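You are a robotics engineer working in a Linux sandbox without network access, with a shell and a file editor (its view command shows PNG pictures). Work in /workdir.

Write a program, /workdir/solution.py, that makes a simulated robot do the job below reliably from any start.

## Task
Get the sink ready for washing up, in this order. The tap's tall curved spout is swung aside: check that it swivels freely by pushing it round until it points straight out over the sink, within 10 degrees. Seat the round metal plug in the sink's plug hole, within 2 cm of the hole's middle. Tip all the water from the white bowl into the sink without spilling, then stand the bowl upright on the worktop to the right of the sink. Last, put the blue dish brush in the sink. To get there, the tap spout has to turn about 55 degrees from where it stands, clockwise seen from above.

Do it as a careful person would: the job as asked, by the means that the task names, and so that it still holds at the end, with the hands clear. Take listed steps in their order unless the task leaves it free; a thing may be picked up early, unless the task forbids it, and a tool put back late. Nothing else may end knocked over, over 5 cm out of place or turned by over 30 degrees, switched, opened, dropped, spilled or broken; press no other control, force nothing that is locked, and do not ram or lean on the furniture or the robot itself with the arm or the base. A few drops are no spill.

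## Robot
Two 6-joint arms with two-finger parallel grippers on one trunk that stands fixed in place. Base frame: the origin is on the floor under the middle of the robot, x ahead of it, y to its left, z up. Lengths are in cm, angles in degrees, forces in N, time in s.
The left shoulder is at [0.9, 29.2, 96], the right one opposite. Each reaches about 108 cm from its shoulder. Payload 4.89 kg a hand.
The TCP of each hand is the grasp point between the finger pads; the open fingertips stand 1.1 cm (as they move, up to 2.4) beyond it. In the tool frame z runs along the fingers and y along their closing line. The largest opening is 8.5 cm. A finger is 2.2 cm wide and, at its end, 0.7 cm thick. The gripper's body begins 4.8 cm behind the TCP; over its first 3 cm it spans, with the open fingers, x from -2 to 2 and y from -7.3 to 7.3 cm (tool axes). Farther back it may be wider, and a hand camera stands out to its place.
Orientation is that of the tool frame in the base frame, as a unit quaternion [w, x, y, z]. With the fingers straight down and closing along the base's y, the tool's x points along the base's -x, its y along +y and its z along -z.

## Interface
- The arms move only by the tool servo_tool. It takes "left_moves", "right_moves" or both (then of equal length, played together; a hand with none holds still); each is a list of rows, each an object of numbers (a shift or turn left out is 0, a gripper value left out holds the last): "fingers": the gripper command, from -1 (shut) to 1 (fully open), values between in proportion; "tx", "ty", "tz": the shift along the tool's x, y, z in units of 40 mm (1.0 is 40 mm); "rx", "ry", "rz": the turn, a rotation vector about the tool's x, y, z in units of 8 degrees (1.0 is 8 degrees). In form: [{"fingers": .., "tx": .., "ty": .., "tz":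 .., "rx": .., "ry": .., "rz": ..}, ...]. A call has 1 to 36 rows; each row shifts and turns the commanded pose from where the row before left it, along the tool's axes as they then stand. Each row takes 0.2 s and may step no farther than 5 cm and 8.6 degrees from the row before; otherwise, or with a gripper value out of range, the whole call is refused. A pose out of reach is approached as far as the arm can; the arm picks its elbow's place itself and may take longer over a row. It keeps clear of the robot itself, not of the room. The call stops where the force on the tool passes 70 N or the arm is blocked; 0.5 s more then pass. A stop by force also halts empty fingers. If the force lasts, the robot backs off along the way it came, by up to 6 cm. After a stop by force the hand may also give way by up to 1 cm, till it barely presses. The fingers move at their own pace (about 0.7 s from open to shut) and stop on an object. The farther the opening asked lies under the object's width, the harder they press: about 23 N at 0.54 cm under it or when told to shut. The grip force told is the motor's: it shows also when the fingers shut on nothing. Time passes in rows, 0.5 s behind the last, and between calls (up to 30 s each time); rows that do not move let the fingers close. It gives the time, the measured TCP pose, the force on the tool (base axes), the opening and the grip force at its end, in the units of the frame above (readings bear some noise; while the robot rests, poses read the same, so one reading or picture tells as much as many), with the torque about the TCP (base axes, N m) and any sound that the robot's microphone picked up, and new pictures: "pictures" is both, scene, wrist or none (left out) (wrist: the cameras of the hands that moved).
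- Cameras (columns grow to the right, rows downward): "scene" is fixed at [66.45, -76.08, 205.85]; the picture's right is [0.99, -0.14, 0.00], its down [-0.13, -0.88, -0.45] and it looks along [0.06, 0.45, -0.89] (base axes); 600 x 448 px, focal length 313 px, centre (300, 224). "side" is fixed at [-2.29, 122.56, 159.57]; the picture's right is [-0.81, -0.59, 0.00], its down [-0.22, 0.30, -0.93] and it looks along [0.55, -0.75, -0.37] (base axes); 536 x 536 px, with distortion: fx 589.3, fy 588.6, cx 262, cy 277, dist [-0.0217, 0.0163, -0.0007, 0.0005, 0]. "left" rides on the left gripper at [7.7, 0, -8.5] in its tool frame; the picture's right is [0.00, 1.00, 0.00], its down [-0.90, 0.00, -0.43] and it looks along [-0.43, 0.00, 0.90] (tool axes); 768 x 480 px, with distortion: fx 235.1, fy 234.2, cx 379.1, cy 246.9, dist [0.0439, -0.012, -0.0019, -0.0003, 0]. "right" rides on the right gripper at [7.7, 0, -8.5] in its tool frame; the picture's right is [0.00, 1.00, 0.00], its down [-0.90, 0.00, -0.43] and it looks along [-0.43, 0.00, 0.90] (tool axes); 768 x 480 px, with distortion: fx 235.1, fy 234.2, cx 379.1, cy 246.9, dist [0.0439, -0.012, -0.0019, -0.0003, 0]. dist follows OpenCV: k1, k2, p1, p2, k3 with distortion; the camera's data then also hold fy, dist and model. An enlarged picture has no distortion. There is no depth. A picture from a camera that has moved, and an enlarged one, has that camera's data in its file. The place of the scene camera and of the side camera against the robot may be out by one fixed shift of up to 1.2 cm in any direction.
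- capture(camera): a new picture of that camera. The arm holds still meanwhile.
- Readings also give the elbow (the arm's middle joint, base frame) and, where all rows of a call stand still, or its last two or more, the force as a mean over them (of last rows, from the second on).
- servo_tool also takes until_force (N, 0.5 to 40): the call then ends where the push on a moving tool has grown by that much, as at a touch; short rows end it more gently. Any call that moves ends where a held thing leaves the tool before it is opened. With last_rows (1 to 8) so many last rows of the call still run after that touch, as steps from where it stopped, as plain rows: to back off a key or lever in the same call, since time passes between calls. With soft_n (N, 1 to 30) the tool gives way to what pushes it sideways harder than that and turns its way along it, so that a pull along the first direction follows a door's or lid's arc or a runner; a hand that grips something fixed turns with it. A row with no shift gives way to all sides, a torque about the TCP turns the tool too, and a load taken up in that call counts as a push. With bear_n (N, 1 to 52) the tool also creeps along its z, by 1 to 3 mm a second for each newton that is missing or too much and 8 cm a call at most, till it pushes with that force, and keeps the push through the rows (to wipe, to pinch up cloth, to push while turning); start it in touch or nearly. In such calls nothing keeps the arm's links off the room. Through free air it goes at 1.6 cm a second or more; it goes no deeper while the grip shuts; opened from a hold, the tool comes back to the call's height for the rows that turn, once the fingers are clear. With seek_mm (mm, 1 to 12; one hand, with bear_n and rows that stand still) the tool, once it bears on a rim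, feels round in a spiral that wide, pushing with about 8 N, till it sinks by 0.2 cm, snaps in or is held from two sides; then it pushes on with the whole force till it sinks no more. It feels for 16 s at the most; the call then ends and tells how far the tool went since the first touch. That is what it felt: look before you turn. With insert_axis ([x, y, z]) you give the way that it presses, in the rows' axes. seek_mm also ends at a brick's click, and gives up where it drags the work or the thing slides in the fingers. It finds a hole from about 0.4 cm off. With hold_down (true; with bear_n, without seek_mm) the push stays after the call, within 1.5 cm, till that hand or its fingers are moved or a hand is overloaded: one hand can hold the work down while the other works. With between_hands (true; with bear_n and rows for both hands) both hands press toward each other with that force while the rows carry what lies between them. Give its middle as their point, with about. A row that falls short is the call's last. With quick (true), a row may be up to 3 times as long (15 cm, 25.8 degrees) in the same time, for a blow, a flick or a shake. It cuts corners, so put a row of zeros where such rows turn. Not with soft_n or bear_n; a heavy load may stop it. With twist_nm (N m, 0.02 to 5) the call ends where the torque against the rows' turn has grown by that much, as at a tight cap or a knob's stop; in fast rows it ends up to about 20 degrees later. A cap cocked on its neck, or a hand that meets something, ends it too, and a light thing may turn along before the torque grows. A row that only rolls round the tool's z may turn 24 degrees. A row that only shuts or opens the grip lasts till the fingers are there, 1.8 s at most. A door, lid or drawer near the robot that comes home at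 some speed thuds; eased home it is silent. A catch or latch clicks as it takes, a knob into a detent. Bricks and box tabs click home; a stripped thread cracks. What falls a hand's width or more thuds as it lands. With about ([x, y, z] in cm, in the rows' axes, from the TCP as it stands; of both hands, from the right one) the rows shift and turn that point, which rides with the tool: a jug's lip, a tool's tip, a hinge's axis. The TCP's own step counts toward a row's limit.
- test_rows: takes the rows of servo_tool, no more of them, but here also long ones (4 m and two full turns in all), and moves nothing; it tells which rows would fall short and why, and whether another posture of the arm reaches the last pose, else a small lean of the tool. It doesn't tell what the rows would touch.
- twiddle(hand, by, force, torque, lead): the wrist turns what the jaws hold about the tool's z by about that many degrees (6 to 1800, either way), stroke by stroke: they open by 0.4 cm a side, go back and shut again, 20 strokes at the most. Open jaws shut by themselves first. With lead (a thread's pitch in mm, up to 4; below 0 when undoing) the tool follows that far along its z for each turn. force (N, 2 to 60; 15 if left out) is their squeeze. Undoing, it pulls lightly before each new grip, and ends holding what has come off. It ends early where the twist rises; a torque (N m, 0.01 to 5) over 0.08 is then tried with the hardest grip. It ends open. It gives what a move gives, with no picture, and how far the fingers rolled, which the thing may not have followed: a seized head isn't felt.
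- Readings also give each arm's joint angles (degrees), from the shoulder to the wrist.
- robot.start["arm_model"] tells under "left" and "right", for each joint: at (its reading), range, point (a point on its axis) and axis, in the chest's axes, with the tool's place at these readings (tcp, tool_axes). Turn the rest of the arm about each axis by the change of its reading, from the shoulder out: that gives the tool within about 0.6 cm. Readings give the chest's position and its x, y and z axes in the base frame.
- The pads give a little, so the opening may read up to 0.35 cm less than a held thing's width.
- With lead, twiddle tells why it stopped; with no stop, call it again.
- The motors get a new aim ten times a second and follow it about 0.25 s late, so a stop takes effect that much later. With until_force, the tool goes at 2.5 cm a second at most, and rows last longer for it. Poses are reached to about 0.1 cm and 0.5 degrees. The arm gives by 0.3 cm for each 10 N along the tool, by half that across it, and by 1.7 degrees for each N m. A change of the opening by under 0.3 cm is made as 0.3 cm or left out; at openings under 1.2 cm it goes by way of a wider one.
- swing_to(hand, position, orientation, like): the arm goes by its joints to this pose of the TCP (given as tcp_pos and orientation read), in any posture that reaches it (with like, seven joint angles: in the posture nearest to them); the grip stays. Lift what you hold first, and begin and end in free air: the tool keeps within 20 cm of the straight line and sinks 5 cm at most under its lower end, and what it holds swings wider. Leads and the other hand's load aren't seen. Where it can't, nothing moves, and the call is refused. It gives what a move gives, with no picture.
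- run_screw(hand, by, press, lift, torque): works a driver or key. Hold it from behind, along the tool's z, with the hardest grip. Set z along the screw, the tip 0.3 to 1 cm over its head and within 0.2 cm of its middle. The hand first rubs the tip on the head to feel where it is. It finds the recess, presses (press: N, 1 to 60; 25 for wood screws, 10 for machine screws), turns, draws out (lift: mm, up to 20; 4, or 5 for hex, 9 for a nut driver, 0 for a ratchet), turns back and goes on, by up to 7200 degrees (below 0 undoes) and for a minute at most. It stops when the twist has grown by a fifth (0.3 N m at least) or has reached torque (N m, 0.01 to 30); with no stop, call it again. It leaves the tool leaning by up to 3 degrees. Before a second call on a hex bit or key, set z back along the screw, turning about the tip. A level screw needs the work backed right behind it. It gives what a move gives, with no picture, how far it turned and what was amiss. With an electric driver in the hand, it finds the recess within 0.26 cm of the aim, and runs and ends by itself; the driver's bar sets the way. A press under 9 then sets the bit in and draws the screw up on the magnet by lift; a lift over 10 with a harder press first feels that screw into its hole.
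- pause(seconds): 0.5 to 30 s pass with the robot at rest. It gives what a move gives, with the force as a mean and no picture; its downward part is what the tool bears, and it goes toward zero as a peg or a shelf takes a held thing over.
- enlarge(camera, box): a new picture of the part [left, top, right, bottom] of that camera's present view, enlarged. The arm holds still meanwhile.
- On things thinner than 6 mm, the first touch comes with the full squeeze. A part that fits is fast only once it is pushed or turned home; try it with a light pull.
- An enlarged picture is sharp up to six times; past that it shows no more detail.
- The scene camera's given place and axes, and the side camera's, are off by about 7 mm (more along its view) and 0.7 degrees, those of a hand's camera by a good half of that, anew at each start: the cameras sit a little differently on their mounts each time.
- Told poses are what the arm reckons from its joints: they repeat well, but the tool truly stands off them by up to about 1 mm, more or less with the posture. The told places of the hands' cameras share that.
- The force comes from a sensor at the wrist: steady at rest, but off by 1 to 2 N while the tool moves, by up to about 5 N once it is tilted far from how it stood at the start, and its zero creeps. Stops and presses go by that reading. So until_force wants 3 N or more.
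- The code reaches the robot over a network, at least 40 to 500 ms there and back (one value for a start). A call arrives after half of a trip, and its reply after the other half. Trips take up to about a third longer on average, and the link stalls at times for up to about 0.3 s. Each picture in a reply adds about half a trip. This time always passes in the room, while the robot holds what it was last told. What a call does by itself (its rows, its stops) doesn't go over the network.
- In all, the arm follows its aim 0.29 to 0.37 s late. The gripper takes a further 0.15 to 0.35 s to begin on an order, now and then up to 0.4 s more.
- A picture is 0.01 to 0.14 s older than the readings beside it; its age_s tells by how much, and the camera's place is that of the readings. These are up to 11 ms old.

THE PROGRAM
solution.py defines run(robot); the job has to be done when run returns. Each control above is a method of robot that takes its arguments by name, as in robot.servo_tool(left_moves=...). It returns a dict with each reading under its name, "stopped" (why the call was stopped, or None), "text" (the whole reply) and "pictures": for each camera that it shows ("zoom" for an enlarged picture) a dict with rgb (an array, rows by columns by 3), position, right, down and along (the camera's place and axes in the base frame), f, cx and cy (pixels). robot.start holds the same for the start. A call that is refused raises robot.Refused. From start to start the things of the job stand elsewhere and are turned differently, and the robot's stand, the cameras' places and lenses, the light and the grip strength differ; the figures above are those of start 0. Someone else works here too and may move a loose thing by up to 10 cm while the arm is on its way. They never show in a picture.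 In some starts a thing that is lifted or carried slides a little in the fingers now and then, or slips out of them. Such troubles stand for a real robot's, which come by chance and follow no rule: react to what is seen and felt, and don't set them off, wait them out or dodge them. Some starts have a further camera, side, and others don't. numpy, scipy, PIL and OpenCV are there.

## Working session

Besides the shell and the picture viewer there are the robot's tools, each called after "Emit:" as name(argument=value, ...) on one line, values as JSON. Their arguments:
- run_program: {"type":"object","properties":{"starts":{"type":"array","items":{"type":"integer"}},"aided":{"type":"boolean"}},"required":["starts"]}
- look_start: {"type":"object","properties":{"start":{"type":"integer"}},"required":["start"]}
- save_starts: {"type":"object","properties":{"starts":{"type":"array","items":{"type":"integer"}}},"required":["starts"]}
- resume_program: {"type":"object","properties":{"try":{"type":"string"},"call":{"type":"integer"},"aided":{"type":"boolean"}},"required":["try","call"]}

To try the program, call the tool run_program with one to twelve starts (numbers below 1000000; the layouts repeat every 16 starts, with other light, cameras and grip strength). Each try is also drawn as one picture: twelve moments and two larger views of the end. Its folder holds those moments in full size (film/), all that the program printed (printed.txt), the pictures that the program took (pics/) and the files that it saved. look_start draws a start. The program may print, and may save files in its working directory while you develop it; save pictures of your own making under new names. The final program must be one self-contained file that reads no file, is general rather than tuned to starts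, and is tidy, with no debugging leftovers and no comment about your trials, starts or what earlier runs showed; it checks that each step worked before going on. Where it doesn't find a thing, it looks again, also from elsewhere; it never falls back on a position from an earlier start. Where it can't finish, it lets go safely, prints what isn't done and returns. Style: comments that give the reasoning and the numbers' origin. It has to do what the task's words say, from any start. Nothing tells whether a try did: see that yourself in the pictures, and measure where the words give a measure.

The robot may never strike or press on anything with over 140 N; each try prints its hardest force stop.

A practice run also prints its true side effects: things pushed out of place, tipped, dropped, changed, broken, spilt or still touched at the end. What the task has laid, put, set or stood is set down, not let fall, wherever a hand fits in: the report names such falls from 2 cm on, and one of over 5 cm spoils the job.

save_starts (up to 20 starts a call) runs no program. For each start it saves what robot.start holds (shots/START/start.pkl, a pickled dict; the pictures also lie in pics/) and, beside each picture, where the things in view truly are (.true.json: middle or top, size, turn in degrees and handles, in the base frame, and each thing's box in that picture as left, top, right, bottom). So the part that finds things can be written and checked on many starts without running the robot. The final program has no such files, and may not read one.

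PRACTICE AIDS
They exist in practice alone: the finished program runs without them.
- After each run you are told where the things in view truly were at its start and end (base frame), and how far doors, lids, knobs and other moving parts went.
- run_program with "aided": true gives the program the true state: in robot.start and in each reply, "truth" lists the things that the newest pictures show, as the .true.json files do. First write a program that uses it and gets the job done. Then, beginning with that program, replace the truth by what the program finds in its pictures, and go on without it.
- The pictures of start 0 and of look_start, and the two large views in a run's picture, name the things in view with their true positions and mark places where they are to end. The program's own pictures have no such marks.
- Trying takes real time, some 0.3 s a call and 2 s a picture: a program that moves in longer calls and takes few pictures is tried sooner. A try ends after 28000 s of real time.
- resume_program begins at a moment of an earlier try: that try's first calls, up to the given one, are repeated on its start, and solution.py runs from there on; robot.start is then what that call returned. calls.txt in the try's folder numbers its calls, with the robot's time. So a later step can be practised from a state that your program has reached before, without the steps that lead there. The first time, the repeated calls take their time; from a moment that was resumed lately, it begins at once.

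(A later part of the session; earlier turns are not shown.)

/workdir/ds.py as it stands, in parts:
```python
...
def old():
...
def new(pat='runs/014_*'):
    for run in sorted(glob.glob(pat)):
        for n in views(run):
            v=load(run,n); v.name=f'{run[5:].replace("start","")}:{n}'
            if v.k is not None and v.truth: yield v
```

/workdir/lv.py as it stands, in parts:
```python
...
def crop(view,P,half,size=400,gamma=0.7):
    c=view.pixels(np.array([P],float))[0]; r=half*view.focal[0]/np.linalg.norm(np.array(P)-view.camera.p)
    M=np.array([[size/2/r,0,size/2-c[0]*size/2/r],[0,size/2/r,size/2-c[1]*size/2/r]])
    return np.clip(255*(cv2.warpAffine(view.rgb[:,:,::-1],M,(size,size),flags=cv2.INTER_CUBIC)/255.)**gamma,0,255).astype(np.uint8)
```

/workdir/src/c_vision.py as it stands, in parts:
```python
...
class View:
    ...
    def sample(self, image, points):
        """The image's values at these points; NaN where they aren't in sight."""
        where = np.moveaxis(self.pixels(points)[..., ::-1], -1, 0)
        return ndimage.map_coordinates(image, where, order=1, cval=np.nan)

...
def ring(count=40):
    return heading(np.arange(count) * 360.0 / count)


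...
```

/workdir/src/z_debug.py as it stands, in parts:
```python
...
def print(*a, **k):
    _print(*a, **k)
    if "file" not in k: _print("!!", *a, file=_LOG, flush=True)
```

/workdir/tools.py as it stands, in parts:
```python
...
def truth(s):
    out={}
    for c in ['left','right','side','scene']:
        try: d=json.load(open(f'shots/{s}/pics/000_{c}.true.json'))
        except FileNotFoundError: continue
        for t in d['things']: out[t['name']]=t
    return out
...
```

```bash
cd /workdir && cat x11.py; cat x_lib.py; cat xb.py; cat mock.py; cat lg.sh st.sh; cat v4.py; cat ds.py; ls; ls runs
```

```text
def run(robot):
    job=Job(robot); h=job.left
    T={t['name']:t for t in robot.capture(camera='scene')['truth']}
    job.kitchen=k=Kitchen(upright(np.array(T['kitchen sink plug hole']['top'])+17*Z,0)); k.spout=[0]
    hold=FULL_BOWL.holds[0]
    pour=(hold,-90,-11.0,4)
    h.wait(.5); inhand(robot,h)
    h.grip(0)
    h.wait(.5); inhand(robot,h)
    for a,b in ((0,20),(20,30),(30,35),(35,40),(40,45),(45,50),(50,55),(55,60),(60,70),(70,80),(80,90),(90,100),(100,110)):
        if h.follow(through([h.aim]+job.pour_path(*pour,range(a+1,b+1)))): break
        h.wait(1); _log('   STATE tilt',b); inhand(robot,h)
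        if b in (20,35,45,70): h.look()
def tr(robot,name='washing-up bowl',cam='scene'):
    r=robot.capture(camera=cam); _N[0]+=1
    for t in r['truth']:
        if t['name']==name:
            _log('   TRUTH',{k:v for k,v in t.items() if k not in('box','name','size','axis','moves','pivot','shut_open')}); return t
def ft(h):
    l=h.readings; _log('      T=',l[h.name+'_torque'],'F=',l.get(h.name+'_mean force',l[h.name+'_ft_force']),'gap',h.gap(),'gf',l[h.name+'_gripper_force'])
def hold2(lean,zr,yr=-0.9,side=1):
    z, x = np.sin(np.radians(lean)) * X - np.cos(np.radians(lean)) * Z, -side * Y
    out=-np.cos(np.radians(lean))*X-np.sin(np.radians(lean))*Z
    rim=np.array([-9.7,0,8.5])
    return Pose(rim-zr*z-yr*out, np.array([x, np.cross(z, x), z]).T)
def inhand(robot,h,sign=1):
    r=robot.capture(camera='scene'); _N[0]+=1
    t=[t for t in r['truth'] if t['name']=='washing-up bowl'][0]
    P=h.pose(); fwd=unit(np.cross(Z,P.R[:,0])*[1,1,0]); d=np.array(t['centre'])-P.p
    c=np.array([d@fwd,d[2]]); z=np.array([P.R[:,2]@fwd,P.R[2,2]]); lean=np.degrees(np.arctan2(z[0],-z[1])); out=np.array([z[1],-z[0]])
    s=''
    for sg in (1,-1)[:1+(0<t['tilt']<12)]:
        a=np.radians(sg*t['tilt']); rim=c-9.7*np.array([np.cos(a),-np.sin(a)])+4.25*np.array([np.sin(a),np.cos(a)])
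        s+=f" | rel {lean+sg*t['tilt']:.0f} zr {rim@z:.2f} yr {rim@out:.2f}"
    l=h.readings; n=h.name
    _log(f"   STATE gap {h.gap():.2f} gf {l[n+'_gripper_force']} Fz {l.get(n+'_mean force',l[n+'_ft_force'])[2]:.1f} T {np.linalg.norm(l[n+'_torque']):.2f} tilt {t['tilt']} cz {t['centre'][2]} side {d@unit(P.R[:,0]*[1,1,0]):.1f}",s)
    return t
# builds solution.py = src + debug + an experiment file that redefines run
import sys
parts=['src/a_head.py','src/b_model.py','src/c_vision.py','src/d_hand.py','src/e_job.py','src/f_steps.py','src/z_debug.py','x_lib.py',sys.argv[1]]
open('solution.py','w').write('\n\n'.join(open(p).read().rstrip('\n')+'\n' for p in parts))
import sys,time,os
from tools import load,truth
exec('\n\n'.join(open(f'/workdir/src/{n}.py').read() for n in ['a_head','b_model','c_vision','d_hand','e_job','f_steps']))
np.set_printoptions(precision=1,suppress=True,linewidth=200)
BOT={0:22.6,2:22.6,3:10.2,5:12.3,6:11.2,7:1.8,8:22.6,10:8.6,12:11.7,14:10.8,1:12,4:22.6,9:10,11:22.6,13:10,15:22}
class Fake:
    class Refused(Exception): pass
    def __init__(s,n,rng=None):
        s.start=load(n); T=truth(n); s.r=dict(s.start); s.t=0; s.calls=0
        s.frame=upright(np.array(T['kitchen sink plug hole']['top'])+17*Z,0)
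        g=lambda k: upright(np.r_[T[k]['centre'][:2],91.],T[k]['yaw'])
        s.things={'plug':g('plug'),'bowl':g('washing-up bowl'),'brush':g('dish brush')}
        s.bottle=s.frame.p+[BOT[n],-39,0]; s.spout=55.; s.held={}; s.min=99; s.log=[]
        if rng is not None:
            k=Kitchen(s.frame)
            name=rng.choice(list(s.things))
            for _ in range(500):
                f=s.things[name]; f=shifted(f,rng.uniform(4,10)*heading(rng.uniform(0,360)))
                B={'plug':PLUG,'bowl':BOWL,'brush':BRUSH}
                k.solids={o:B[o].solids(x) for o,x in s.things.items() if o!=name}; k.solids['bottle']=[Solid(s.bottle,s.bottle,2.9,20)]
                k.solids['sponge']=[Solid(k.at(5,-65),k.at(10,-65),3.5,3.2)]
                b=B[name].balls; P=f.p+b[:,:3]@f.R.T; q=k.local(P)
                if (k.distance(P)-b[:,3]).min()>0.5 and q[:,0].min()>FRONT_U and np.all((np.abs(q[:,1])>27)|(q[:,0]<-26)): s.things[name]=f; s.log.append(f'moved {name} to {k.local(f.p)}'); break
    def servo_tool(s,left_moves=None,right_moves=None,until_force=None):
        h='left' if left_moves else 'right'; rows=left_moves or right_moves; assert 1<=len(rows)<=36
        w,x,y,z=s.r[h+'_orientation']; P=Pose(np.array(s.r[h+'_tcp_pos'],float),Rotation.from_quat([x,y,z,w]).as_matrix()); stop=None
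        s.calls+=1; s.t+=0.8
        for r in rows:
            d=np.array([r.get(k,0) for k in('tx','ty','tz')])*4; w=np.array([r.get(k,0) for k in('rx','ry','rz')])*8
            assert np.linalg.norm(d)<=5 and np.linalg.norm(w)<=8.6,(d,w)
            P=compose(P,Pose(d,Rotation.from_rotvec(w,degrees=True).as_matrix())); s.t+=.2
            if 'fingers' in r:
                gap=(r['fingers']+1)/2*8.52
                if gap<3.7:
                    for n,f in s.things.items():
                        if np.linalg.norm(f.p-P.p)<(11 if n=='bowl' else 6): s.held[h]=(n,compose(invert(P),f)); gap=max(1.9,gap+.3)
                elif h in s.held:
                    n=s.held.pop(h)[0]; f=s.things[n]; s.things[n]=upright([*f.p[:2],91 if f.p[2]>85 else 74],bearing(f.R[:,0])); s.log.append(f'{h[0]}:{n}->{Kitchen(s.frame).local(f.p)[:2]}')
                s.r[h+'_finger_gap']=gap; s.r[h+'_gripper_force']=20*(h in s.held)
            if h in s.held:
                n,rel=s.held[h]; f=s.things[n]=compose(P,rel)
                if until_force and f.p[2]<(74 if Kitchen(s.frame).inside_basin(f.p)>0 else 91): stop='touch'; break
        if until_force==15:
            q=P.p+P.R@[-2.2,0,.6]-s.frame.p-[20.5,0,0]; s.spout=wrap(bearing(q)-180); s.log.append(f'{h[0]}:spout->{s.spout:.0f}')
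        x,y,z,w=Rotation.from_matrix(P.R).as_quat(); s.r[h+'_tcp_pos']=list(P.p); s.r[h+'_orientation']=[w,x,y,z]; s.r['stopped']=stop
        return dict(s.r)
    def pause(s,seconds): s.t+=seconds; return dict(s.r,**{h+'_mean force':[0,0,-7*(h in s.held)] for h in('left','right')})
def fakelook(self): F.looks+=1; return None
Hand.look=fakelook
find_sink=lambda v:F.frame
find_hole=lambda v,k:F.frame.p-17*Z
find_spout=lambda v,k:F.spout
find_bottle=lambda v,p:upright(F.bottle,0)
water_share=lambda v,f:0
seal_share=lambda v,h:float(np.linalg.norm(F.things['plug'].p-h)>1)
def find_clutter(v,P):
    q=P-F.frame.p; return P[((q[:,1]<-66)&(q[:,0]<-1.4))|((abs(q[:,0]-7.7)<5)&(abs(q[:,1]+65)<3.5))|((q[:,0]>F.bottle[0]-F.frame.p[0]-3)&(abs(q[:,1]+39)<3.5))]
def spot(self,thing,view,near=None,within=14):
    f=F.things[thing.name]
    if near is not None and level_distance(f.p,near)>within: return None
    return self.note(thing,upright(f.p,0) if thing.round else f)
Job.spot=spot
_route=route
def route(k,h,g,**how):
    p=_route(k,h,g,**how); sl=k.slack(h.arm,p,h.gap(),h.load)
    if sl<1.5: F.log.append(f'[{h.name[0]} route {sl:.1f} to {k.local(g.p)}]')
    return p
_pick=Job.pick
def pick(self,way): F.log.append(f'({way.thing.name} lean {np.degrees(np.arccos(-way.hold.R[2,2])):.0f} room {way.room:.1f})'); return _pick(self,way)
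Job.pick=pick
_bp=Job.best_pour
def bp(self,*a):
    r=_bp(self,*a); F.log.append(f'pour{r[1:]}'); return r
Job.best_pour=bp
if __name__=='__main__':
    seeds=[int(a) for a in sys.argv[1:]] or range(16)
    for n in seeds:
        F=Fake(n%16,np.random.default_rng(n) if n>15 else None); F.looks=0; t=time.process_time(); run(F)
        print(n,f'cpu {time.process_time()-t:.0f} sim {F.t:.0f} calls {F.calls} looks {F.looks}',' '.join(F.log),flush=True)
#!/bin/bash
# lg.sh run from-pattern lines
cut -c1-260 runs/$1/log.txt | grep -v "^    route" | sed -E 's/tap spout:[^ ]* [^ ]* [^ ]* //; s/shift=[^n]*n=[0-9]*//; s/\{.until_force.: ([0-9]*).0\}/u\1/; s/stopped in row//; s/ the commanded pose.*//; s/washing-up //; s/dish //; s/ +/ /g; s/: the force on the tool changed.*//' | awk -v p="$2" '$0 ~ p{f=1} f' | head -${3:-30} | cut -c1-170
grep -E "STATE|SHORT|====" runs/$1/log.txt | sed -E 's/ +/ /g; s/STATE//; s/side [^ ]* //; s/ the commanded pose.*//' | cut -c1-150 | awk '/^ *(tilt|asked)/{printf "%s:",$0; next} {print}'
from ds import *
import itertools,sys,warnings
warnings.simplefilter('ignore')
np.set_printoptions(precision=2,suppress=True,linewidth=200)
Q=[]; _s=S['search']
def s2(*a,**k):
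    r=_s(*a,**k); Q.append(r); return r
S['search']=s2
def q(fn,v,pl):
    Q.clear()
    if not len(pl): return None,-9
    fn(v,pl); return Q[-1] if Q else (None,-9)
src=itertools.chain(old(),new('runs/017_*')) if len(sys.argv)<2 else new(sys.argv[1])
R=[];F=[]
for i,v in enumerate(src):
    t=v.truth.get('washing-up bowl'); 
    if not t or t['tilt']>3 or t['centre'][2]<94: continue
    P=np.array(t['centre'],float); P[2]=91
    top,floor=v.k.places(); d=np.hypot(*(top-P)[:,:2].T)
    if np.isfinite(v.sample(v.light,P+8.5*Z+9.8*ring())).mean()>.75:
        b,s=q(find_bowl,v,top[d<14]); D=P+8.5*Z-v.camera.p
        R.append((np.linalg.norm(D),np.degrees(np.arcsin(-D[2]/np.linalg.norm(D))),s,*(b-P),water_share(v,upright(b,0)),v.name))
    if i%6==0:
        b,s=q(find_bowl,v,top[d>4]); F.append(round(s,2))
R.sort(key=lambda r:r[0])
for r in R:
    if r[0]<42 or r[2]<.5: print('d=%.0f el=%.0f q=%.2f err %.2f %.2f %.2f water %.2f %s'%r)
far=np.array([r[:6] for r in R if r[0]>=42]); print(len(far),far.min(0),far.max(0)); print('false',sorted(F)[-8:])
# all saved views with their truth
import lv, glob, pickle, numpy as np
from lv import *
def old():
    import vt
    for f in sorted(glob.glob('runs/007_start*/shots.pkl')):
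        d=pickle.load(open(f,'rb')); n=int(f.split('start')[1].split('/')[0])
        sh={h:np.median([s for s in ss if s is not None],0) for h,ss in vt.shifts(d).items()} if n not in SHC else SHC[n]
        SHC[n]=sh
        for key,h in (('sink','L'),('drain','L'),('leftside','L'),('bowl','L'),('rightside','R'),('plug','R'),('brush','R')):
            p=d[key]; t=vt.toolof(p); v=View(p,shifted(vt.told(p),t.R@sh[h])); b=hand_balls(8.5)[:9]; v.hide(np.c_[t.p+b[:,:3]@t.R.T,b[:,3]+0.3])
            v.rgb=p['rgb']; v.truth=d['truth']; v.tool=t; v.k=Kitchen(upright(np.array(d['truth']['kitchen sink plug hole']['top'])+17*Z,0)); v.name=f'{n}:{key}'
            yield v
    pickle.dump(SHC,open('my/SHC.pkl','wb'))
try: SHC=pickle.load(open('my/SHC.pkl','rb'))
except Exception: SHC={}
def new(pat='runs/014_*'):
    for run in sorted(glob.glob(pat)):
        for n in views(run):
            v=load(run,n); v.name=f'{run[5:].replace("start","")}:{n}'
            if v.k is not None and v.truth: yield v
build.py
d7.py
ds.py
exp1.py
exp2.py
exp3.py
exp4.py
exp5.py
exphand.py
explib.py
lg.sh
lv.py
mock.py
mont.py
my
pics
runs
shots
show.sh
solution.py
src
src_v1
st.sh
start0
t1.py
t2.py
t3.py
t4.py
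t5.py
t_b.py
t_f.py
t_plan.py
t_plan2.py
t_v.py
tools.py
v1.py
v2.py
v3.py
v4.py
vt.py
x10.py
x11.py
x6.py
x7.py
x8.py
x9.py
x_lib.py
xb.py
002_start0
003_start1
004_start1
005_start1
006_start1
007_start16
007_start18
007_start19
007_start21
007_start22
007_start23
007_start24
007_start26
007_start28
007_start30
008_start6
009_start6
010_start6
011_start6
012_start6
013_start6
014_start1
014_start3
014_start4
014_start6
015_start4
016_start4
017_start0
017_start3
017_start4
017_start6
018_start0
```

```bash
cd /workdir && for r in 018_start0 016_start4 015_start4; do echo == $r; ./st.sh $r | head -40; done; cat runs/018_start0/printed.txt | tail -20; ls runs/018_start0
```

```text
== 018_start0
  gap 4.37 gf 17.1 Fz -15.2 T 0.44 tilt 5 cz 97.5 | rel 69 zr -2.39 yr -2.56 | rel 59 zr -2.31 yr -0.72
  gap 4.37 gf 17.3 Fz -15.1 T 0.46 tilt 5 cz 97.5 | rel 69 zr -2.39 yr -2.56 | rel 59 zr -2.31 yr -0.72
  tilt 20:  gap 4.32 gf 17.0 Fz -14.6 T 0.57 tilt 24 cz 99.9 | rel 68 zr -2.46 yr -2.46
  tilt 30:  gap 4.27 gf 15.1 Fz -11.6 T 0.44 tilt 33 cz 101.3 | rel 68 zr -2.43 yr -2.53
  tilt 35:  gap 4.15 gf 13.2 Fz -10.6 T 0.39 tilt 36 cz 101.9 | rel 66 zr -2.43 yr -2.27
  tilt 40:  gap 2.35 gf 16.5 Fz -9.6 T 0.55 tilt 23 cz 103.6 | rel 47 zr -2.11 yr -1.26
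  tilt 45:  gap 2.35 gf 15.1 Fz -9.8 T 0.50 tilt 28 cz 103.9 | rel 47 zr -2.07 yr -1.43
  tilt 50:  gap 2.33 gf 15.3 Fz -9.5 T 0.54 tilt 32 cz 104.3 | rel 46 zr -2.11 yr -1.23
  tilt 55:  gap 2.28 gf 14.5 Fz -8.9 T 0.50 tilt 37 cz 104.6 | rel 46 zr -2.11 yr -1.27
  tilt 60:  gap 1.97 gf 17.0 Fz -8.1 T 0.50 tilt 37 cz 105.2 | rel 41 zr -2.12 yr -1.05
  tilt 70:  gap 1.97 gf 16.3 Fz -6.9 T 0.27 tilt 47 cz 105.5 | rel 41 zr -2.13 yr -1.12
  tilt 80:  gap 1.97 gf 16.8 Fz -5.6 T 0.12 tilt 57 cz 105.5 | rel 41 zr -2.18 yr -1.06
  tilt 90:  gap 1.63 gf 12.2 Fz -4.9 T 0.04 tilt 57 cz 105.3 | rel 31 zr -1.99 yr -0.73
  tilt 100:  gap 1.15 gf 22.4 Fz -4.6 T 0.05 tilt 56 cz 104.7 | rel 20 zr -1.92 yr -0.52
  tilt 110:  gap 1.15 gf 22.8 Fz -3.9 T 0.18 tilt 65 cz 103.2 | rel 19 zr -1.73 yr -0.45
== 016_start4
  gap 4.03 gf 26.3 Fz -16.4 T 0.81 tilt 2 cz 98.7 | rel 66 zr -2.70 yr -2.92 | rel 62 zr -2.67 yr -2.18
  tilt 20:  gap 4.00 gf 24.4 Fz -15.4 T 0.86 tilt 18 cz 100.8 | rel 62 zr -2.70 yr -2.21
  tilt 30:  gap 2.74 gf 28.8 Fz -14.3 T 0.91 tilt 16 cz 102.9 | rel 50 zr -2.31 yr -1.62
  tilt 35:  gap 2.59 gf 27.4 Fz -14.0 T 0.93 tilt 20 cz 103.4 | rel 49 zr -2.40 yr -1.46
  tilt 40:  gap 2.55 gf 26.4 Fz -14.0 T 0.79 tilt 25 cz 103.8 | rel 49 zr -2.38 yr -1.50
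  tilt 45:  gap 2.11 gf 30.4 Fz -12.0 T 0.91 tilt 25 cz 104.6 | rel 44 zr -2.30 yr -1.34
  tilt 50:  gap 2.07 gf 27.8 Fz -11.8 T 0.73 tilt 29 cz 104.9 | rel 43 zr -2.25 yr -1.14
  tilt 55:  gap 1.92 gf 31.8 Fz -10.2 T 0.74 tilt 32 cz 105.4 | rel 41 zr -2.21 yr -1.04
  tilt 60:  gap 1.92 gf 31.6 Fz -9.0 T 0.63 tilt 37 cz 105.6 | rel 41 zr -2.25 yr -1.11
  tilt 70:  gap 1.89 gf 30.6 Fz -7.0 T 0.36 tilt 47 cz 105.8 | rel 41 zr -2.20 yr -1.11
  tilt 80:  gap 1.89 gf 30.0 Fz -5.2 T 0.19 tilt 57 cz 105.7 | rel 41 zr -2.24 yr -1.20
  tilt 90:  gap 1.89 gf 29.6 Fz -5.1 T 0.08 tilt 66 cz 105.4 | rel 40 zr -2.21 yr -0.99
  tilt 100:  gap 1.89 gf 29.4 Fz -3.9 T 0.17 tilt 77 cz 104.8 | rel 41 zr -2.27 yr -1.12
  tilt 110:  gap 1.15 gf 41.1 Fz -3.1 T 0.26 tilt 67 cz 103.4 | rel 21 zr -1.97 yr -0.45
== 015_start4
  gap 4.11 gf 19.0 Fz -16.6 T 0.67 tilt 2 cz 98.5 | rel 66 zr -2.69 yr -2.69 | rel 62 zr -2.66 yr -1.95
  tilt 20:  gap 4.11 gf 19.8 Fz -15.8 T 0.76 tilt 20 cz 100.6 | rel 64 zr -2.71 yr -2.34
  tilt 30:  gap 4.11 gf 18.2 Fz -13.3 T 0.58 tilt 30 cz 101.8 | rel 65 zr -2.65 yr -2.50
  tilt 34:  gap 4.03 gf 16.6 Fz -13.0 T 0.58 tilt 33 cz 102.3 | rel 64 zr -2.64 yr -2.42
  tilt 38:  gap 4.00 gf 13.3 Fz -10.7 T 0.59 tilt 37 cz 102.7 | rel 63 zr -2.65 yr -2.40
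  tilt 41:  gap 3.96 gf 12.2 Fz -10.8 T 0.47 tilt 39 cz 103.0 | rel 62 zr -2.61 yr -2.24
  tilt 44:  gap 3.89 gf 10.2 Fz -9.2 T 0.45 tilt 42 cz 103.2 | rel 62 zr -2.50 yr -2.27
  tilt 47:  gap 3.59 gf 0.1 Fz -3.4 T 0.20 tilt 0 cz 78.2 | rel 17 zr 26.37 yr 9.09
 #26 t=396 l rows=4 at=[ 76.2 38.5 110.3] e=0.75/3.3 F=[1.2, -0.6, -1.9] gap=3.59 gf=0.1 SHORT stopped in row 1 (left hand): the held thing left the t
calls.txt
film
film.png
log.txt
pics
printed.txt
solution.py
view009.pkl
view016.pkl
view023.pkl
view036.pkl
```

```bash
cd /workdir && ./lg.sh 017_start4 "lighten_bowl" 90; cat lv.py; cat tools.py | head -40
```

```text
> lighten_bowl 
 best_pour bowl 38 -> [<[-8.04 0. 5.3 ] -90>,-90,-11.00,4] q=[] 0.1s
> pick Way(bowl left lean=64 start=<[69.16 69.2 90.92] 0> goal=<[69.16 69.2 90.92] 0> room=2.2)
> park 
 #100 t=317 r rows=20 at=[ 35. -55.9 126. ] e=0.14/0.4 F=[0.5, 0.2, 0.6] gap=8.51 gf=0.0 
 #101 t=323 l rows=24 at=[ 57.6 69.2 106.7] e=0.11/0.4 F=[2.5, 0.4, 2.1] gap=8.51 gf=0.0 
 #102 look left plug:[87.3, 19.8, 75.3]/-41.0/0 bowl:[69.3, 69.0, 95.2]/157.0/0 brush:[64.1, -11.2, 93.0]/11.0/0
 spot bowl view102 [69.16 69.2 90.92] -> <[69.1 68.8 91.02] 0> q=[0.7] 0.1s
 #103 t=325 l rows=1 at=[ 57.6 69.2 106.7] e=0.11/0.3 F=[2.4, 0.7, 2.1] gap=6.51 gf=0.1 
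 #104 t=327 l rows=7 at=[54.9 68.8 99.4] e=0.10/0.3 F=[4.7, 0.6, 1.8] gap=6.51 gf=0.0 
 #105 t=331 l rows=15 u5 at=[59.8 68.8 97. ] e=0.07/0.2 F=[4.6, 1.0, 1.6] gap=6.51 gf=0.1 
 #106 t=333 l rows=9 u5 at=[61.1 68.9 96.4] e=0.10/0.2 F=[4.1, 0.4, 2.1] gap=6.51 gf=0.1 
 #107 t=336 l rows=1 at=[61.2 68.8 96.2] e=0.20/1.5 F=[4.4, 1.0, -2.4] gap=4.0 gf=15.9 
 #108 t=339 l rows=9 at=[ 61. 68.9 100. ] e=0.37/1.4 F=[3.7, 0.7, -10.1] gap=4.03 gf=17.9 
 #109 t=347 l rows=28 at=[55.7 56.7 99.4] e=0.17/0.6 F=[4.8, 0.3, -13.8] gap=4.11 gf=19.3 
 #110 t=356 l rows=35 at=[76.4 41.9 99.1] e=0.14/0.5 F=[3.2, -0.6, -17.2] gap=4.11 gf=19.4 
 #111 t=364 l rows=36 at=[ 76.3 40.5 107.6] e=0.09/0.6 F=[1.6, -0.9, -12.8] gap=4.07 gf=16.7 
 #112 t=365 l rows=3 at=[ 76.3 40.1 108.3] e=0.10/0.7 F=[1.7, 0.0, -11.7] gap=4.0 gf=14.9 
 #113 wait F=[1.42, 0.23, -11.72] gap=4.0
 #114 t=374 l rows=20 at=[76.4 41.9 99.1] e=0.13/0.6 F=[3.3, -0.5, -13.4] gap=4.0 gf=14.4 
> place Way(bowl left lean=64 start=<[69.16 69.2 90.92] 0> goal=<[69.16 69.2 90.92] 0> room=2.2) <[69.16 69.2 90.92] 0>
 #115 t=378 l rows=19 at=[57.3 42.2 99. ] e=0.22/0.5 F=[3.6, -1.0, -13.4] gap=4.0 gf=14.6 
 #116 t=384 l rows=21 at=[55.7 57.4 99.2] e=0.26/0.5 F=[4.7, -0.3, -10.0] gap=4.0 gf=15.4 
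 #117 t=391 l rows=24 at=[61.2 69.1 99.6] e=0.17/0.5 F=[3.9, 0.3, -6.8] gap=4.0 gf=15.6 
 #118 wait F=[3.98, 0.6, -6.76] gap=4.0
 #119 t=395 l rows=9 u5 at=[61.3 69. 97.1] e=0.23/0.5 F=[4.4, 0.5, -5.7] gap=4.0 gf=15.4 
 #120 t=397 l rows=16 u5 at=[61.2 69.1 96.3] e=2.05/0.4 F=[3.9, 0.9, -4.1] gap=4.0 gf=14.6 SHORT 8 (left hand)
 #121 t=400 l rows=1 at=[61.3 69.1 96.2] e=0.14/0.0 F=[4.8, 0.2, 2.1] gap=6.47 gf=0.1 
 #122 t=403 l rows=12 at=[ 52.2 69. 100.5] e=0.10/0.1 F=[5.5, 0.6, 1.5] gap=6.47 gf=0.0 
 #123 t=404 l rows=1 at=[ 52.2 69. 100.5] e=0.11/0.1 F=[5.4, 0.3, 1.5] gap=8.51 gf=0.1 
 #124 look left plug:[87.3, 19.8, 75.3]/-41.0/0 bowl:[69.7, 68.9, 95.2]/155.0/0 brush:[64.1, -11.2, 93.0]/11.0/0
 spot bowl view124 [69.16 69.2 90.92] -> <[70.05 68.85 90.82] 0> q=[0.31] 0.1s
 #125 wait F=[5.43, 0.3, 1.49] gap=8.51
 place Way(bowl left lean=64 start=<[69.16 69.2 90.92] 0> goal=<[69.16 69.2 90.92] 0> room=2.2) <[69.16 69.2 90.92] 0> -> 8.25 q=[0.31] 0.4s
 bowl_is_light -> True q=[] 0.0s
 bowl_is_empty -> False q=[] 0.0s
> empty_bowl 
 best_pour bowl 96 -> [<[-8.13 0. 4.5 ] -90>,-90,-11.00,4] q=[] 0.2s
> pick Way(bowl left lean=39 start=<[70.05 68.85 90.82] 30> goal=<[ 68.25 -28. 90.88] -30> room=3.5)
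 #126 t=409 l rows=13 at=[ 57.7 61.6 103. ] e=0.11/0.3 F=[1.1, 0.6, 2.6] gap=8.51 gf=0.0 
 #127 look left plug:[87.3, 19.8, 75.3]/-41.0/0 bowl:[69.7, 68.9, 95.2]/155.0/0 brush:[64.1, -11.2, 93.0]/11.0/0
 spot bowl view127 [70.05 68.85 90.82] -> <[69.55 68.8 90.88] 0> q=[0.57] 0.1s
 #128 t=411 l rows=1 at=[ 57.7 61.6 103. ] e=0.11/0.3 F=[1.3, 0.7, 2.6] gap=5.03 gf=0.1 
 #129 t=413 l rows=3 at=[ 58.8 62.5 100.7] e=0.15/0.3 F=[0.9, 0.1, 3.5] gap=5.03 gf=0.2 
 #130 t=416 l rows=15 u5 at=[61.8 64.2 96.5] e=0.11/0.3 F=[1.4, 0.0, 3.0] gap=5.03 gf=0.1 
 #131 t=419 l rows=9 u5 at=[62.6 64.7 95.3] e=0.12/0.3 F=[1.7, -0.1, 3.1] gap=5.03 gf=0.1 
 #132 t=421 l rows=1 at=[62.6 64.7 95.4] e=0.07/0.4 F=[2.0, 0.1, 4.7] gap=1.7 gf=37.7 
 #133 t=423 l rows=9 at=[62.6 64.7 98.7] e=0.20/0.3 F=[2.0, 0.7, -6.1] gap=1.7 gf=36.7 
 #134 t=430 l rows=30 at=[ 66.1 55.2 102.7] e=0.23/0.4 F=[2.3, 0.9, -8.7] gap=1.7 gf=37.0 
 #135 t=436 l rows=25 at=[76.4 42.1 98.1] e=0.31/0.4 F=[2.1, -0.3, -11.0] gap=1.7 gf=36.7 
 #136 t=444 l rows=36 at=[ 76.2 41.1 107.1] e=0.10/0.4 F=[0.6, -0.6, -8.4] gap=1.7 gf=36.9 
 #137 t=452 l rows=36 at=[ 76.2 33.6 113.3] e=0.13/0.2 F=[-0.6, -1.3, -3.5] gap=1.7 gf=37.0 
 #138 t=458 l rows=25 at=[ 76.2 26.1 114.2] e=0.19/0.5 F=[-0.1, -0.3, -2.6] gap=1.7 gf=36.6 
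 #139 wait F=[-0.01, -0.29, -2.66] gap=1.7
 #140 t=470 l rows=36 at=[ 76.2 41.9 105. ] e=0.18/0.3 F=[0.4, -0.3, -7.2] gap=1.7 gf=36.7 
 #141 t=473 l rows=13 at=[76.3 42. 98.5] e=0.12/0.3 F=[2.5, -0.7, -9.9] gap=1.7 gf=36.8 
> place Way(bowl left lean=39 start=<[70.05 68.85 90.82] 30> goal=<[ 68.25 -28. 90.88] -30> room=3.5) <[ 68.25 -28. 90.88] -30>
 #142 t=481 l rows=36 at=[ 68. 9.8 103. ] e=0.21/0.1 F=[2.5, 0.8, -7.7] gap=1.7 gf=37.4 
 #143 t=489 l rows=33 at=[ 61. -24. 99.1] e=0.33/0.2 F=[2.9, -0.1, -5.9] gap=1.7 gf=36.7 
 #144 wait F=[3.43, 0.23, -5.35] gap=1.7
 #145 t=492 l rows=9 u5 at=[ 61.2 -23.9 96.4] e=0.03/0.2 F=[3.0, 1.1, -5.3] gap=1.7 gf=37.4 
 #146 t=495 l rows=16 u5 at=[ 61.2 -23.9 95.3] e=1.93/0.4 F=[2.8, 0.3, -2.6] gap=1.7 gf=37.0 SHORT 10 (left hand)
 #147 t=497 l rows=1 at=[ 61.2 -23.9 95.3] e=0.01/0.6 F=[2.7, 0.3, 0.0] gap=5.0 gf=0.0 
 #148 t=500 l rows=12 at=[ 55.8 -20.8 103. ] e=0.10/0.5 F=[2.7, 0.2, -0.6] gap=5.0 gf=0.1 
 #149 t=502 l rows=1 at=[ 55.8 -20.8 103. ] e=0.11/0.6 F=[2.8, 0.3, -0.5] gap=8.47 gf=0.1 
 #150 look left plug:[87.3, 19.8, 75.3]/-41.0/0 bowl:[68.4, -27.9, 95.2]/95.0/0 brush:[64.1, -11.2, 93.0]/11.0/0
 spot bowl view150 [ 68.25 -28. 90.88] -> <[ 68.4 -27.9 90.88] 0> q=[0.36] 0.1s
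 #151 wait F=[2.81, 0.26, -0.56] gap=8.47
 place Way(bowl left lean=39 start=<[70.05 68.85 90.82] 30> goal=<[ 68.25 -28. 90.88] -30> room=3.5) <[ 68.25 -28. 90.88] -30> -> 4.79 q=[0.36] 0.2s
> park 
 #152 t=511 l rows=36 at=[ 35.5 55.9 126.6] e=0.77/0.4 F=[-0.1, -0.5, 0.0] gap=8.47 gf=0.2 
 #153 t=512 l rows=2 at=[ 35. 56. 126.] e=0.05/0.3 F=[0.5, -0.2, 0.0] gap=8.47 gf=0.0 
 #154 t=518 r rows=21 at=[ 62.2 -27.6 118.8] e=0.38/0.6 F=[0.7, 0.2, 0.5] gap=8.51 gf=0.2 
 #155 look right plug:[87.3, 19.8, 75.3]/-41.0/0 bowl:[68.4, -27.9, 95.2]/95.0/0 brush:[64.1, -11.2, 93.0]/11.0/0
 spot bowl view155 [ 68.4 -27.9 90.88] -> <[ 68.35 -27.6 90.98] 0> q=[0.57] 0.1s
 water_share view155 <[ 68.35 -27.6 90.98] 0> -> 0.00 q=[] 0.0s
 bowl_is_empty -> True q=[] 0.2s
 bowl_stands_right -> True q=[] 0.0s
 brush_is_in -> False q=[] 0.0s
> move_brush 
> pick Way(brush left lean=24 start=<[ 63.55 -11. 90.88] 11> goal=<[77.75 24. 73.88] 90> room=2.5)
> park 
 #156 t=523 r rows=21 at=[ 34.9 -55.9 125.8] e=0.18/0.4 F=[0.4, 0.5, 1.1] gap=8.51 gf=0.0 
 #157 t=531 l rows=35 at=[ 55.3 -12.6 102.9] e=0.22/0.4 F=[1.3, 0.5, 1.2] gap=8.47 gf=0.1 
 #158 look left plug:[87.3, 19.8, 75.3]/-41.0/0 bowl:[68.4, -27.9, 95.2]/95.0/0 brush:[64.1, -11.2, 93.0]/11.0/0
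 spot brush view158 [ 63.55 -11. 90.88] -> <[ 63.9 -11.25 90.88] 11> q=[0.85] 0.1s
 #159 t=533 l rows=1 at=[ 55.3 -12.6 102.9] e=0.22/0.5 F=[1.2, 0.3, 1.0] gap=5.0 gf=0.0 
 #160 t=534 l rows=3 at=[ 56.8 -12.6 100.2] e=0.25/0.6 F=[0.8, 0.7, 2.1] gap=5.0 gf=0.0 
 #161 t=538 l rows=15 u5 at=[ 59. -12.2 95.2] e=0.22/0.4 F=[1.2, 0.4, 1.2] gap=5.0 gf=0.0 
 #162 t=541 l rows=9 u5 at=[ 59.5 -12. 93.8] e=0.20/0.4 F=[1.0, 0.9, 1.4] gap=5.0 gf=0.0 
# loads the views of a debug run
import glob, pickle, re, numpy as np, cv2, os
S={}
exec('\n\n'.join(open(f'src/{n}.py').read() for n in ['a_head','b_model','c_vision','d_hand','e_job','f_steps']),S)
globals().update({k:v for k,v in S.items() if not k.startswith('__')})
def views(run):
    vs=sorted(glob.glob(run+'/view*.pkl')); ps=[p for p in sorted(glob.glob(run+'/pics/*.png')) if re.search(r'_(left|right)\.png',p) and '/000_' not in p]
    return dict(zip([int(v[-7:-4]) for v in vs],zip(vs,ps[-len(vs):])))
def load(run,n):
    v,p=views(run)[n]; d=pickle.load(open(v,'rb')); pic=dict(d['pic']); pic['rgb']=cv2.imread(p)[:,:,::-1].copy()
    view=View(pic,Pose(*d['camera'])); tool=Pose(*d['tool']); balls=hand_balls(d['gap'])[:9]
    view.hide(np.c_[tool.p + balls[:, :3] @ tool.R.T, balls[:, 3] + 0.3])
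    view.rgb=pic['rgb']; view.file=p; view.tool=tool; view.gap=d['gap']; view.hand=d['hand']
    view.truth={t['name']:t for t in d['truth'] or []}; view.k=Kitchen(Pose(*d['frame'])) if d['frame'] else None
    return view
def crop(view,P,half,size=400,gamma=0.7):
    c=view.pixels(np.array([P],float))[0]; r=half*view.focal[0]/np.linalg.norm(np.array(P)-view.camera.p)
    M=np.array([[size/2/r,0,size/2-c[0]*size/2/r],[0,size/2/r,size/2-c[1]*size/2/r]])
    return np.clip(255*(cv2.warpAffine(view.rgb[:,:,::-1],M,(size,size),flags=cv2.INTER_CUBIC)/255.)**gamma,0,255).astype(np.uint8)
import pickle, json, numpy as np
def load(s): return pickle.load(open(f'shots/{s}/start.pkl','rb'))
def truth(s):
    out={}
    for c in ['left','right','side','scene']:
        try: d=json.load(open(f'shots/{s}/pics/000_{c}.true.json'))
        except FileNotFoundError: continue
        for t in d['things']: out[t['name']]=t
    return out
import cv2
def lp(path):
    path=path[:-4] if path.endswith('.png') else path
    d=json.load(open(path+'.json'))
    p={k:(np.array(v) if isinstance(v,list) else v) for k,v in d.items()}
    p['rgb']=cv2.imread(path+'.png')[:,:,::-1].copy(); return p
def plane_view(pic,o,u,v,ur,vr,res,grid=None):
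    from explib import project
    U,V=np.meshgrid(np.arange(ur[0],ur[1],res),np.arange(vr[1],vr[0],-res))
    P=np.array(o,float)+U[...,None]*np.array(u,float)+V[...,None]*np.array(v,float)
    px=project(pic,P).astype(np.float32)
    im=cv2.remap(pic['rgb'],px[...,0],px[...,1],cv2.INTER_CUBIC)[:,:,::-1].copy()
    if grid:
        for a in np.arange(np.ceil(ur[0]/grid)*grid,ur[1],grid):
            c=int(round((a-ur[0])/res)); im[::4,c]=(0,255,0); cv2.putText(im,f'{a:g}',(c+2,12),0,0.4,(0,255,255),1)
        for a in np.arange(np.ceil(vr[0]/grid)*grid,vr[1],grid):
            c=int(round((vr[1]-a)/res)); 
            if c<im.shape[0]: im[c,::4]=(0,255,0); cv2.putText(im,f'{a:g}',(2,c-2),0,0.4,(0,255,255),1)
    return im
```

```bash
cd /workdir && cat > v5.py <<'EOF'
from ds import *
import itertools,sys,warnings
warnings.simplefilter('ignore')
np.set_printoptions(precision=2,suppress=True,linewidth=200)
src=itertools.chain(old(),new('runs/017_*'),new('runs/014_*'))
ims=[]
for v in src:
    t=v.truth.get('washing-up bowl')
    if not t or t['tilt']>3 or t['centre'][2]<94: continue
    P=np.array(t['centre'],float); P[2]=91
    D=P+8.5*Z-v.camera.p; el=np.degrees(np.arcsin(-D[2]/np.linalg.norm(D)))
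    if el<55 or np.linalg.norm(D)>50 or np.isfinite(v.sample(v.light,P+8.5*Z+9.8*ring())).mean()<.9: continue
    out=[]
    for im in (v.light,v.blue,v.green):
        dry=np.nanmedian(v.sample(im,P+8.9*ring()+7.5*Z))
        out.append([np.nanmedian(v.sample(im,P+r*ring()+h*Z))-dry for r,h in((1,1),(3,1),(6,2))])
    print(v.name,'y=%.0f el=%.0f'%(P[1],el),*[np.array(o) for o in out])
    im=crop(v,P+5*Z,12,200,1.0); cv2.putText(im,v.name,(2,12),0,.45,(0,0,255),1); ims.append(im)
ims+= [0*ims[0]]*(-len(ims)%6)
cv2.imwrite('my/water.png',np.vstack([np.hstack(ims[i:i+6]) for i in range(0,len(ims),6)]))
EOF
python3 v5.py
```

```text
16:leftside y=60 el=56 [0.13 0.11 0.06] [0.06 0.06 0.05] [0. 0. 0.]
21:leftside y=55 el=66 [0.13 0.09 0.06] [0.08 0.08 0.07] [0. 0. 0.]
22:leftside y=70 el=61 [0.18 0.14 0.09] [0.08 0.08 0.07] [0. 0. 0.]
23:leftside y=62 el=64 [0.14 0.09 0.06] [0.08 0.08 0.07] [0.01 0.01 0.01]
30:leftside y=57 el=70 [ 0.05  0.02 -0.02] [0.09 0.09 0.08] [0.01 0.01 0.01]
017_3:126 y=-17 el=60 [0.22 0.16 0.1 ] [0.04 0.04 0.02] [-0.   -0.01 -0.  ]
017_4:45 y=69 el=63 [0.19 0.16 0.11] [0.09 0.08 0.07] [0. 0. 0.]
017_4:50 y=69 el=63 [0.14 0.11 0.08] [0.08 0.08 0.08] [0. 0. 0.]
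017_4:155 y=-28 el=59 [0.22 0.18 0.11] [0.05 0.05 0.03] [-0.01 -0.01 -0.01]
```

View /workdir/my/water.png

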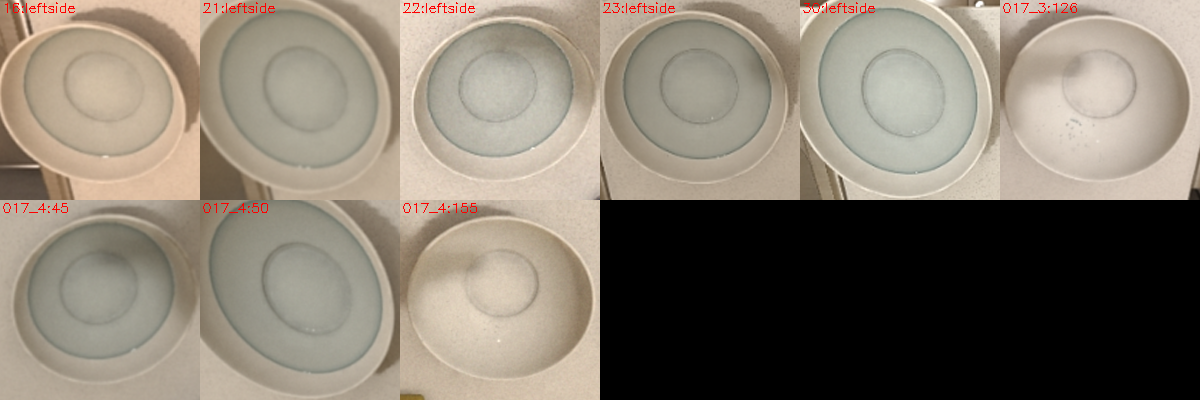

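```bash
cd /workdir && sed -i 's/dry=np.nanmedian(v.sample(im,P+8.9\*ring()+7.5\*Z))/dry=np.nanmedian(v.sample(im,P+9.8*ring()+8.5*Z))/' v5.py && python3 v5.py
```

```text
16:leftside y=60 el=56 [ 0.02 -0.01 -0.06] [0.08 0.08 0.07] [0.01 0.01 0.01]
21:leftside y=55 el=66 [-0.04 -0.08 -0.11] [0.1  0.1  0.09] [0.01 0.01 0.01]
22:leftside y=70 el=61 [ 0.01 -0.02 -0.07] [0.09 0.09 0.08] [0.01 0.01 0.01]
23:leftside y=62 el=64 [ 0.01 -0.03 -0.06] [0.1  0.1  0.09] [0.01 0.01 0.01]
30:leftside y=57 el=70 [ 0.04  0.01 -0.03] [0.1  0.1  0.09] [0.01 0.01 0.01]
017_3:126 y=-17 el=60 [ 0.05 -0.01 -0.07] [0.03 0.03 0.  ] [-0. -0.  0.]
017_4:45 y=69 el=63 [-0.02 -0.06 -0.1 ] [0.09 0.09 0.08] [0.01 0.01 0.01]
017_4:50 y=69 el=63 [-0.05 -0.08 -0.11] [0.09 0.09 0.09] [0.02 0.01 0.02]
017_4:155 y=-28 el=59 [ 0.11  0.07 -0.01] [0.05 0.05 0.03] [-0.01 -0.01 -0.  ]
```

```bash
cd /workdir && for r in 017_start4 017_start0; do ./lg.sh $r "> move_plug" 42 | grep -E "look|pick|spot plug|!!|SHORT|gf=[1-9]" | head -14; echo; done
```

```text
 #28 look right plug:[94.1, -29.2, 92.3]/-55.0/0 bowl:[69.3, 69.0, 95.2]/157.0/0 brush:[64.1, -11.2, 93.0]/11.0/0
 spot plug view28 -> <[ 93.85 -29. 90.88] 0> q=[0.76] 0.9s
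> pick Way(plug right lean=18 start=<[ 93.85 -29. 90.88] 30> goal=<[ 64.25 -19. 90.88] 90> room=3.5)
 #30 look right plug:[94.1, -29.2, 92.3]/-55.0/0 bowl:[69.3, 69.0, 95.2]/157.0/0 brush:[64.1, -11.2, 93.0]/11.0/0
 spot plug view30 [ 93.85 -29. 90.88] -> <[ 94.1 -29.25 90.88] 0> q=[0.84] 0.1s
 #35 t=113 r rows=1 at=[ 93.6 -29.5 94.5] e=0.07/0.2 F=[1.2, 0.8, 0.4] gap=0.0 gf=32.9 
!! Taking it up anew: the fingers missed the plug
 #41 look left plug:[103.0, -29.4, 92.3]/-55.0/0 bowl:[69.3, 69.0, 95.2]/157.0/0 brush:[64.1, -11.2, 93.0]/11.0/0
 #43 look left plug:[103.0, -29.4, 92.3]/-55.0/0 bowl:[69.3, 69.0, 95.2]/157.0/0 brush:[64.1, -11.2, 93.0]/11.0/0
 spot plug view43 -> None q=[0.48] 0.9s
 #45 look left plug:[103.0, -29.4, 92.3]/-55.0/0 bowl:[69.3, 69.0, 95.2]/157.0/0 brush:[64.1, -11.2, 93.0]/11.0/0
 spot plug view45 -> None q=[0.43] 0.9s
 #47 look left plug:[103.0, -29.4, 92.3]/-55.0/0 bowl:[69.3, 69.0, 95.2]/157.0/0 brush:[64.1, -11.2, 93.0]/11.0/0
 spot plug view47 -> None q=[0.41] 0.9s

 #25 look right plug:[93.8, -22.0, 92.3]/167.0/0 bowl:[73.2, 59.8, 95.2]/173.0/0 brush:[68.9, -18.0, 93.0]/-5.0/0
 spot plug view25 -> <[ 93.75 -21.97 90.88] 0> q=[0.75] 0.9s
> pick Way(plug right lean=10 start=<[ 93.75 -21.97 90.88] 0> goal=<[61.2 -7.91 90.88] 15> room=3.5)
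 #27 look right plug:[93.8, -22.0, 92.3]/167.0/0 bowl:[73.2, 59.8, 95.2]/173.0/0 brush:[68.9, -18.0, 93.0]/-5.0/0
 spot plug view27 [ 93.75 -21.97 90.88] -> <[ 93.85 -21.97 90.88] 0> q=[0.8] 0.1s
 #32 t=106 r rows=1 at=[ 93.6 -21.9 94.5] e=0.07/0.2 F=[-0.3, 0.2, 0.6] gap=0.0 gf=18.4 
!! Taking it up anew: the fingers missed the plug
 #38 look left plug:[88.7, -18.9, 92.3]/167.0/0 bowl:[73.2, 59.8, 95.2]/173.0/0 brush:[68.9, -18.0, 93.0]/-5.0/0
 #40 look left plug:[88.7, -18.9, 92.3]/167.0/0 bowl:[73.2, 59.8, 95.2]/173.0/0 brush:[68.9, -18.0, 93.0]/-5.0/0
 spot plug view40 -> <[ 88.31 -18.8 90.88] 0> q=[0.8] 0.9s
> pick Way(plug right lean=10 start=<[ 88.31 -18.8 90.88] 0> goal=<[61.2 -7.91 90.88] 15> room=3.5)
 #43 look right plug:[88.7, -18.9, 92.3]/167.0/0 bowl:[73.2, 59.8, 95.2]/173.0/0 brush:[68.9, -18.0, 93.0]/-5.0/0
 spot plug view43 [ 88.31 -18.8 90.88] -> <[ 88.76 -18.91 90.88] 0> q=[0.8] 0.1s
```

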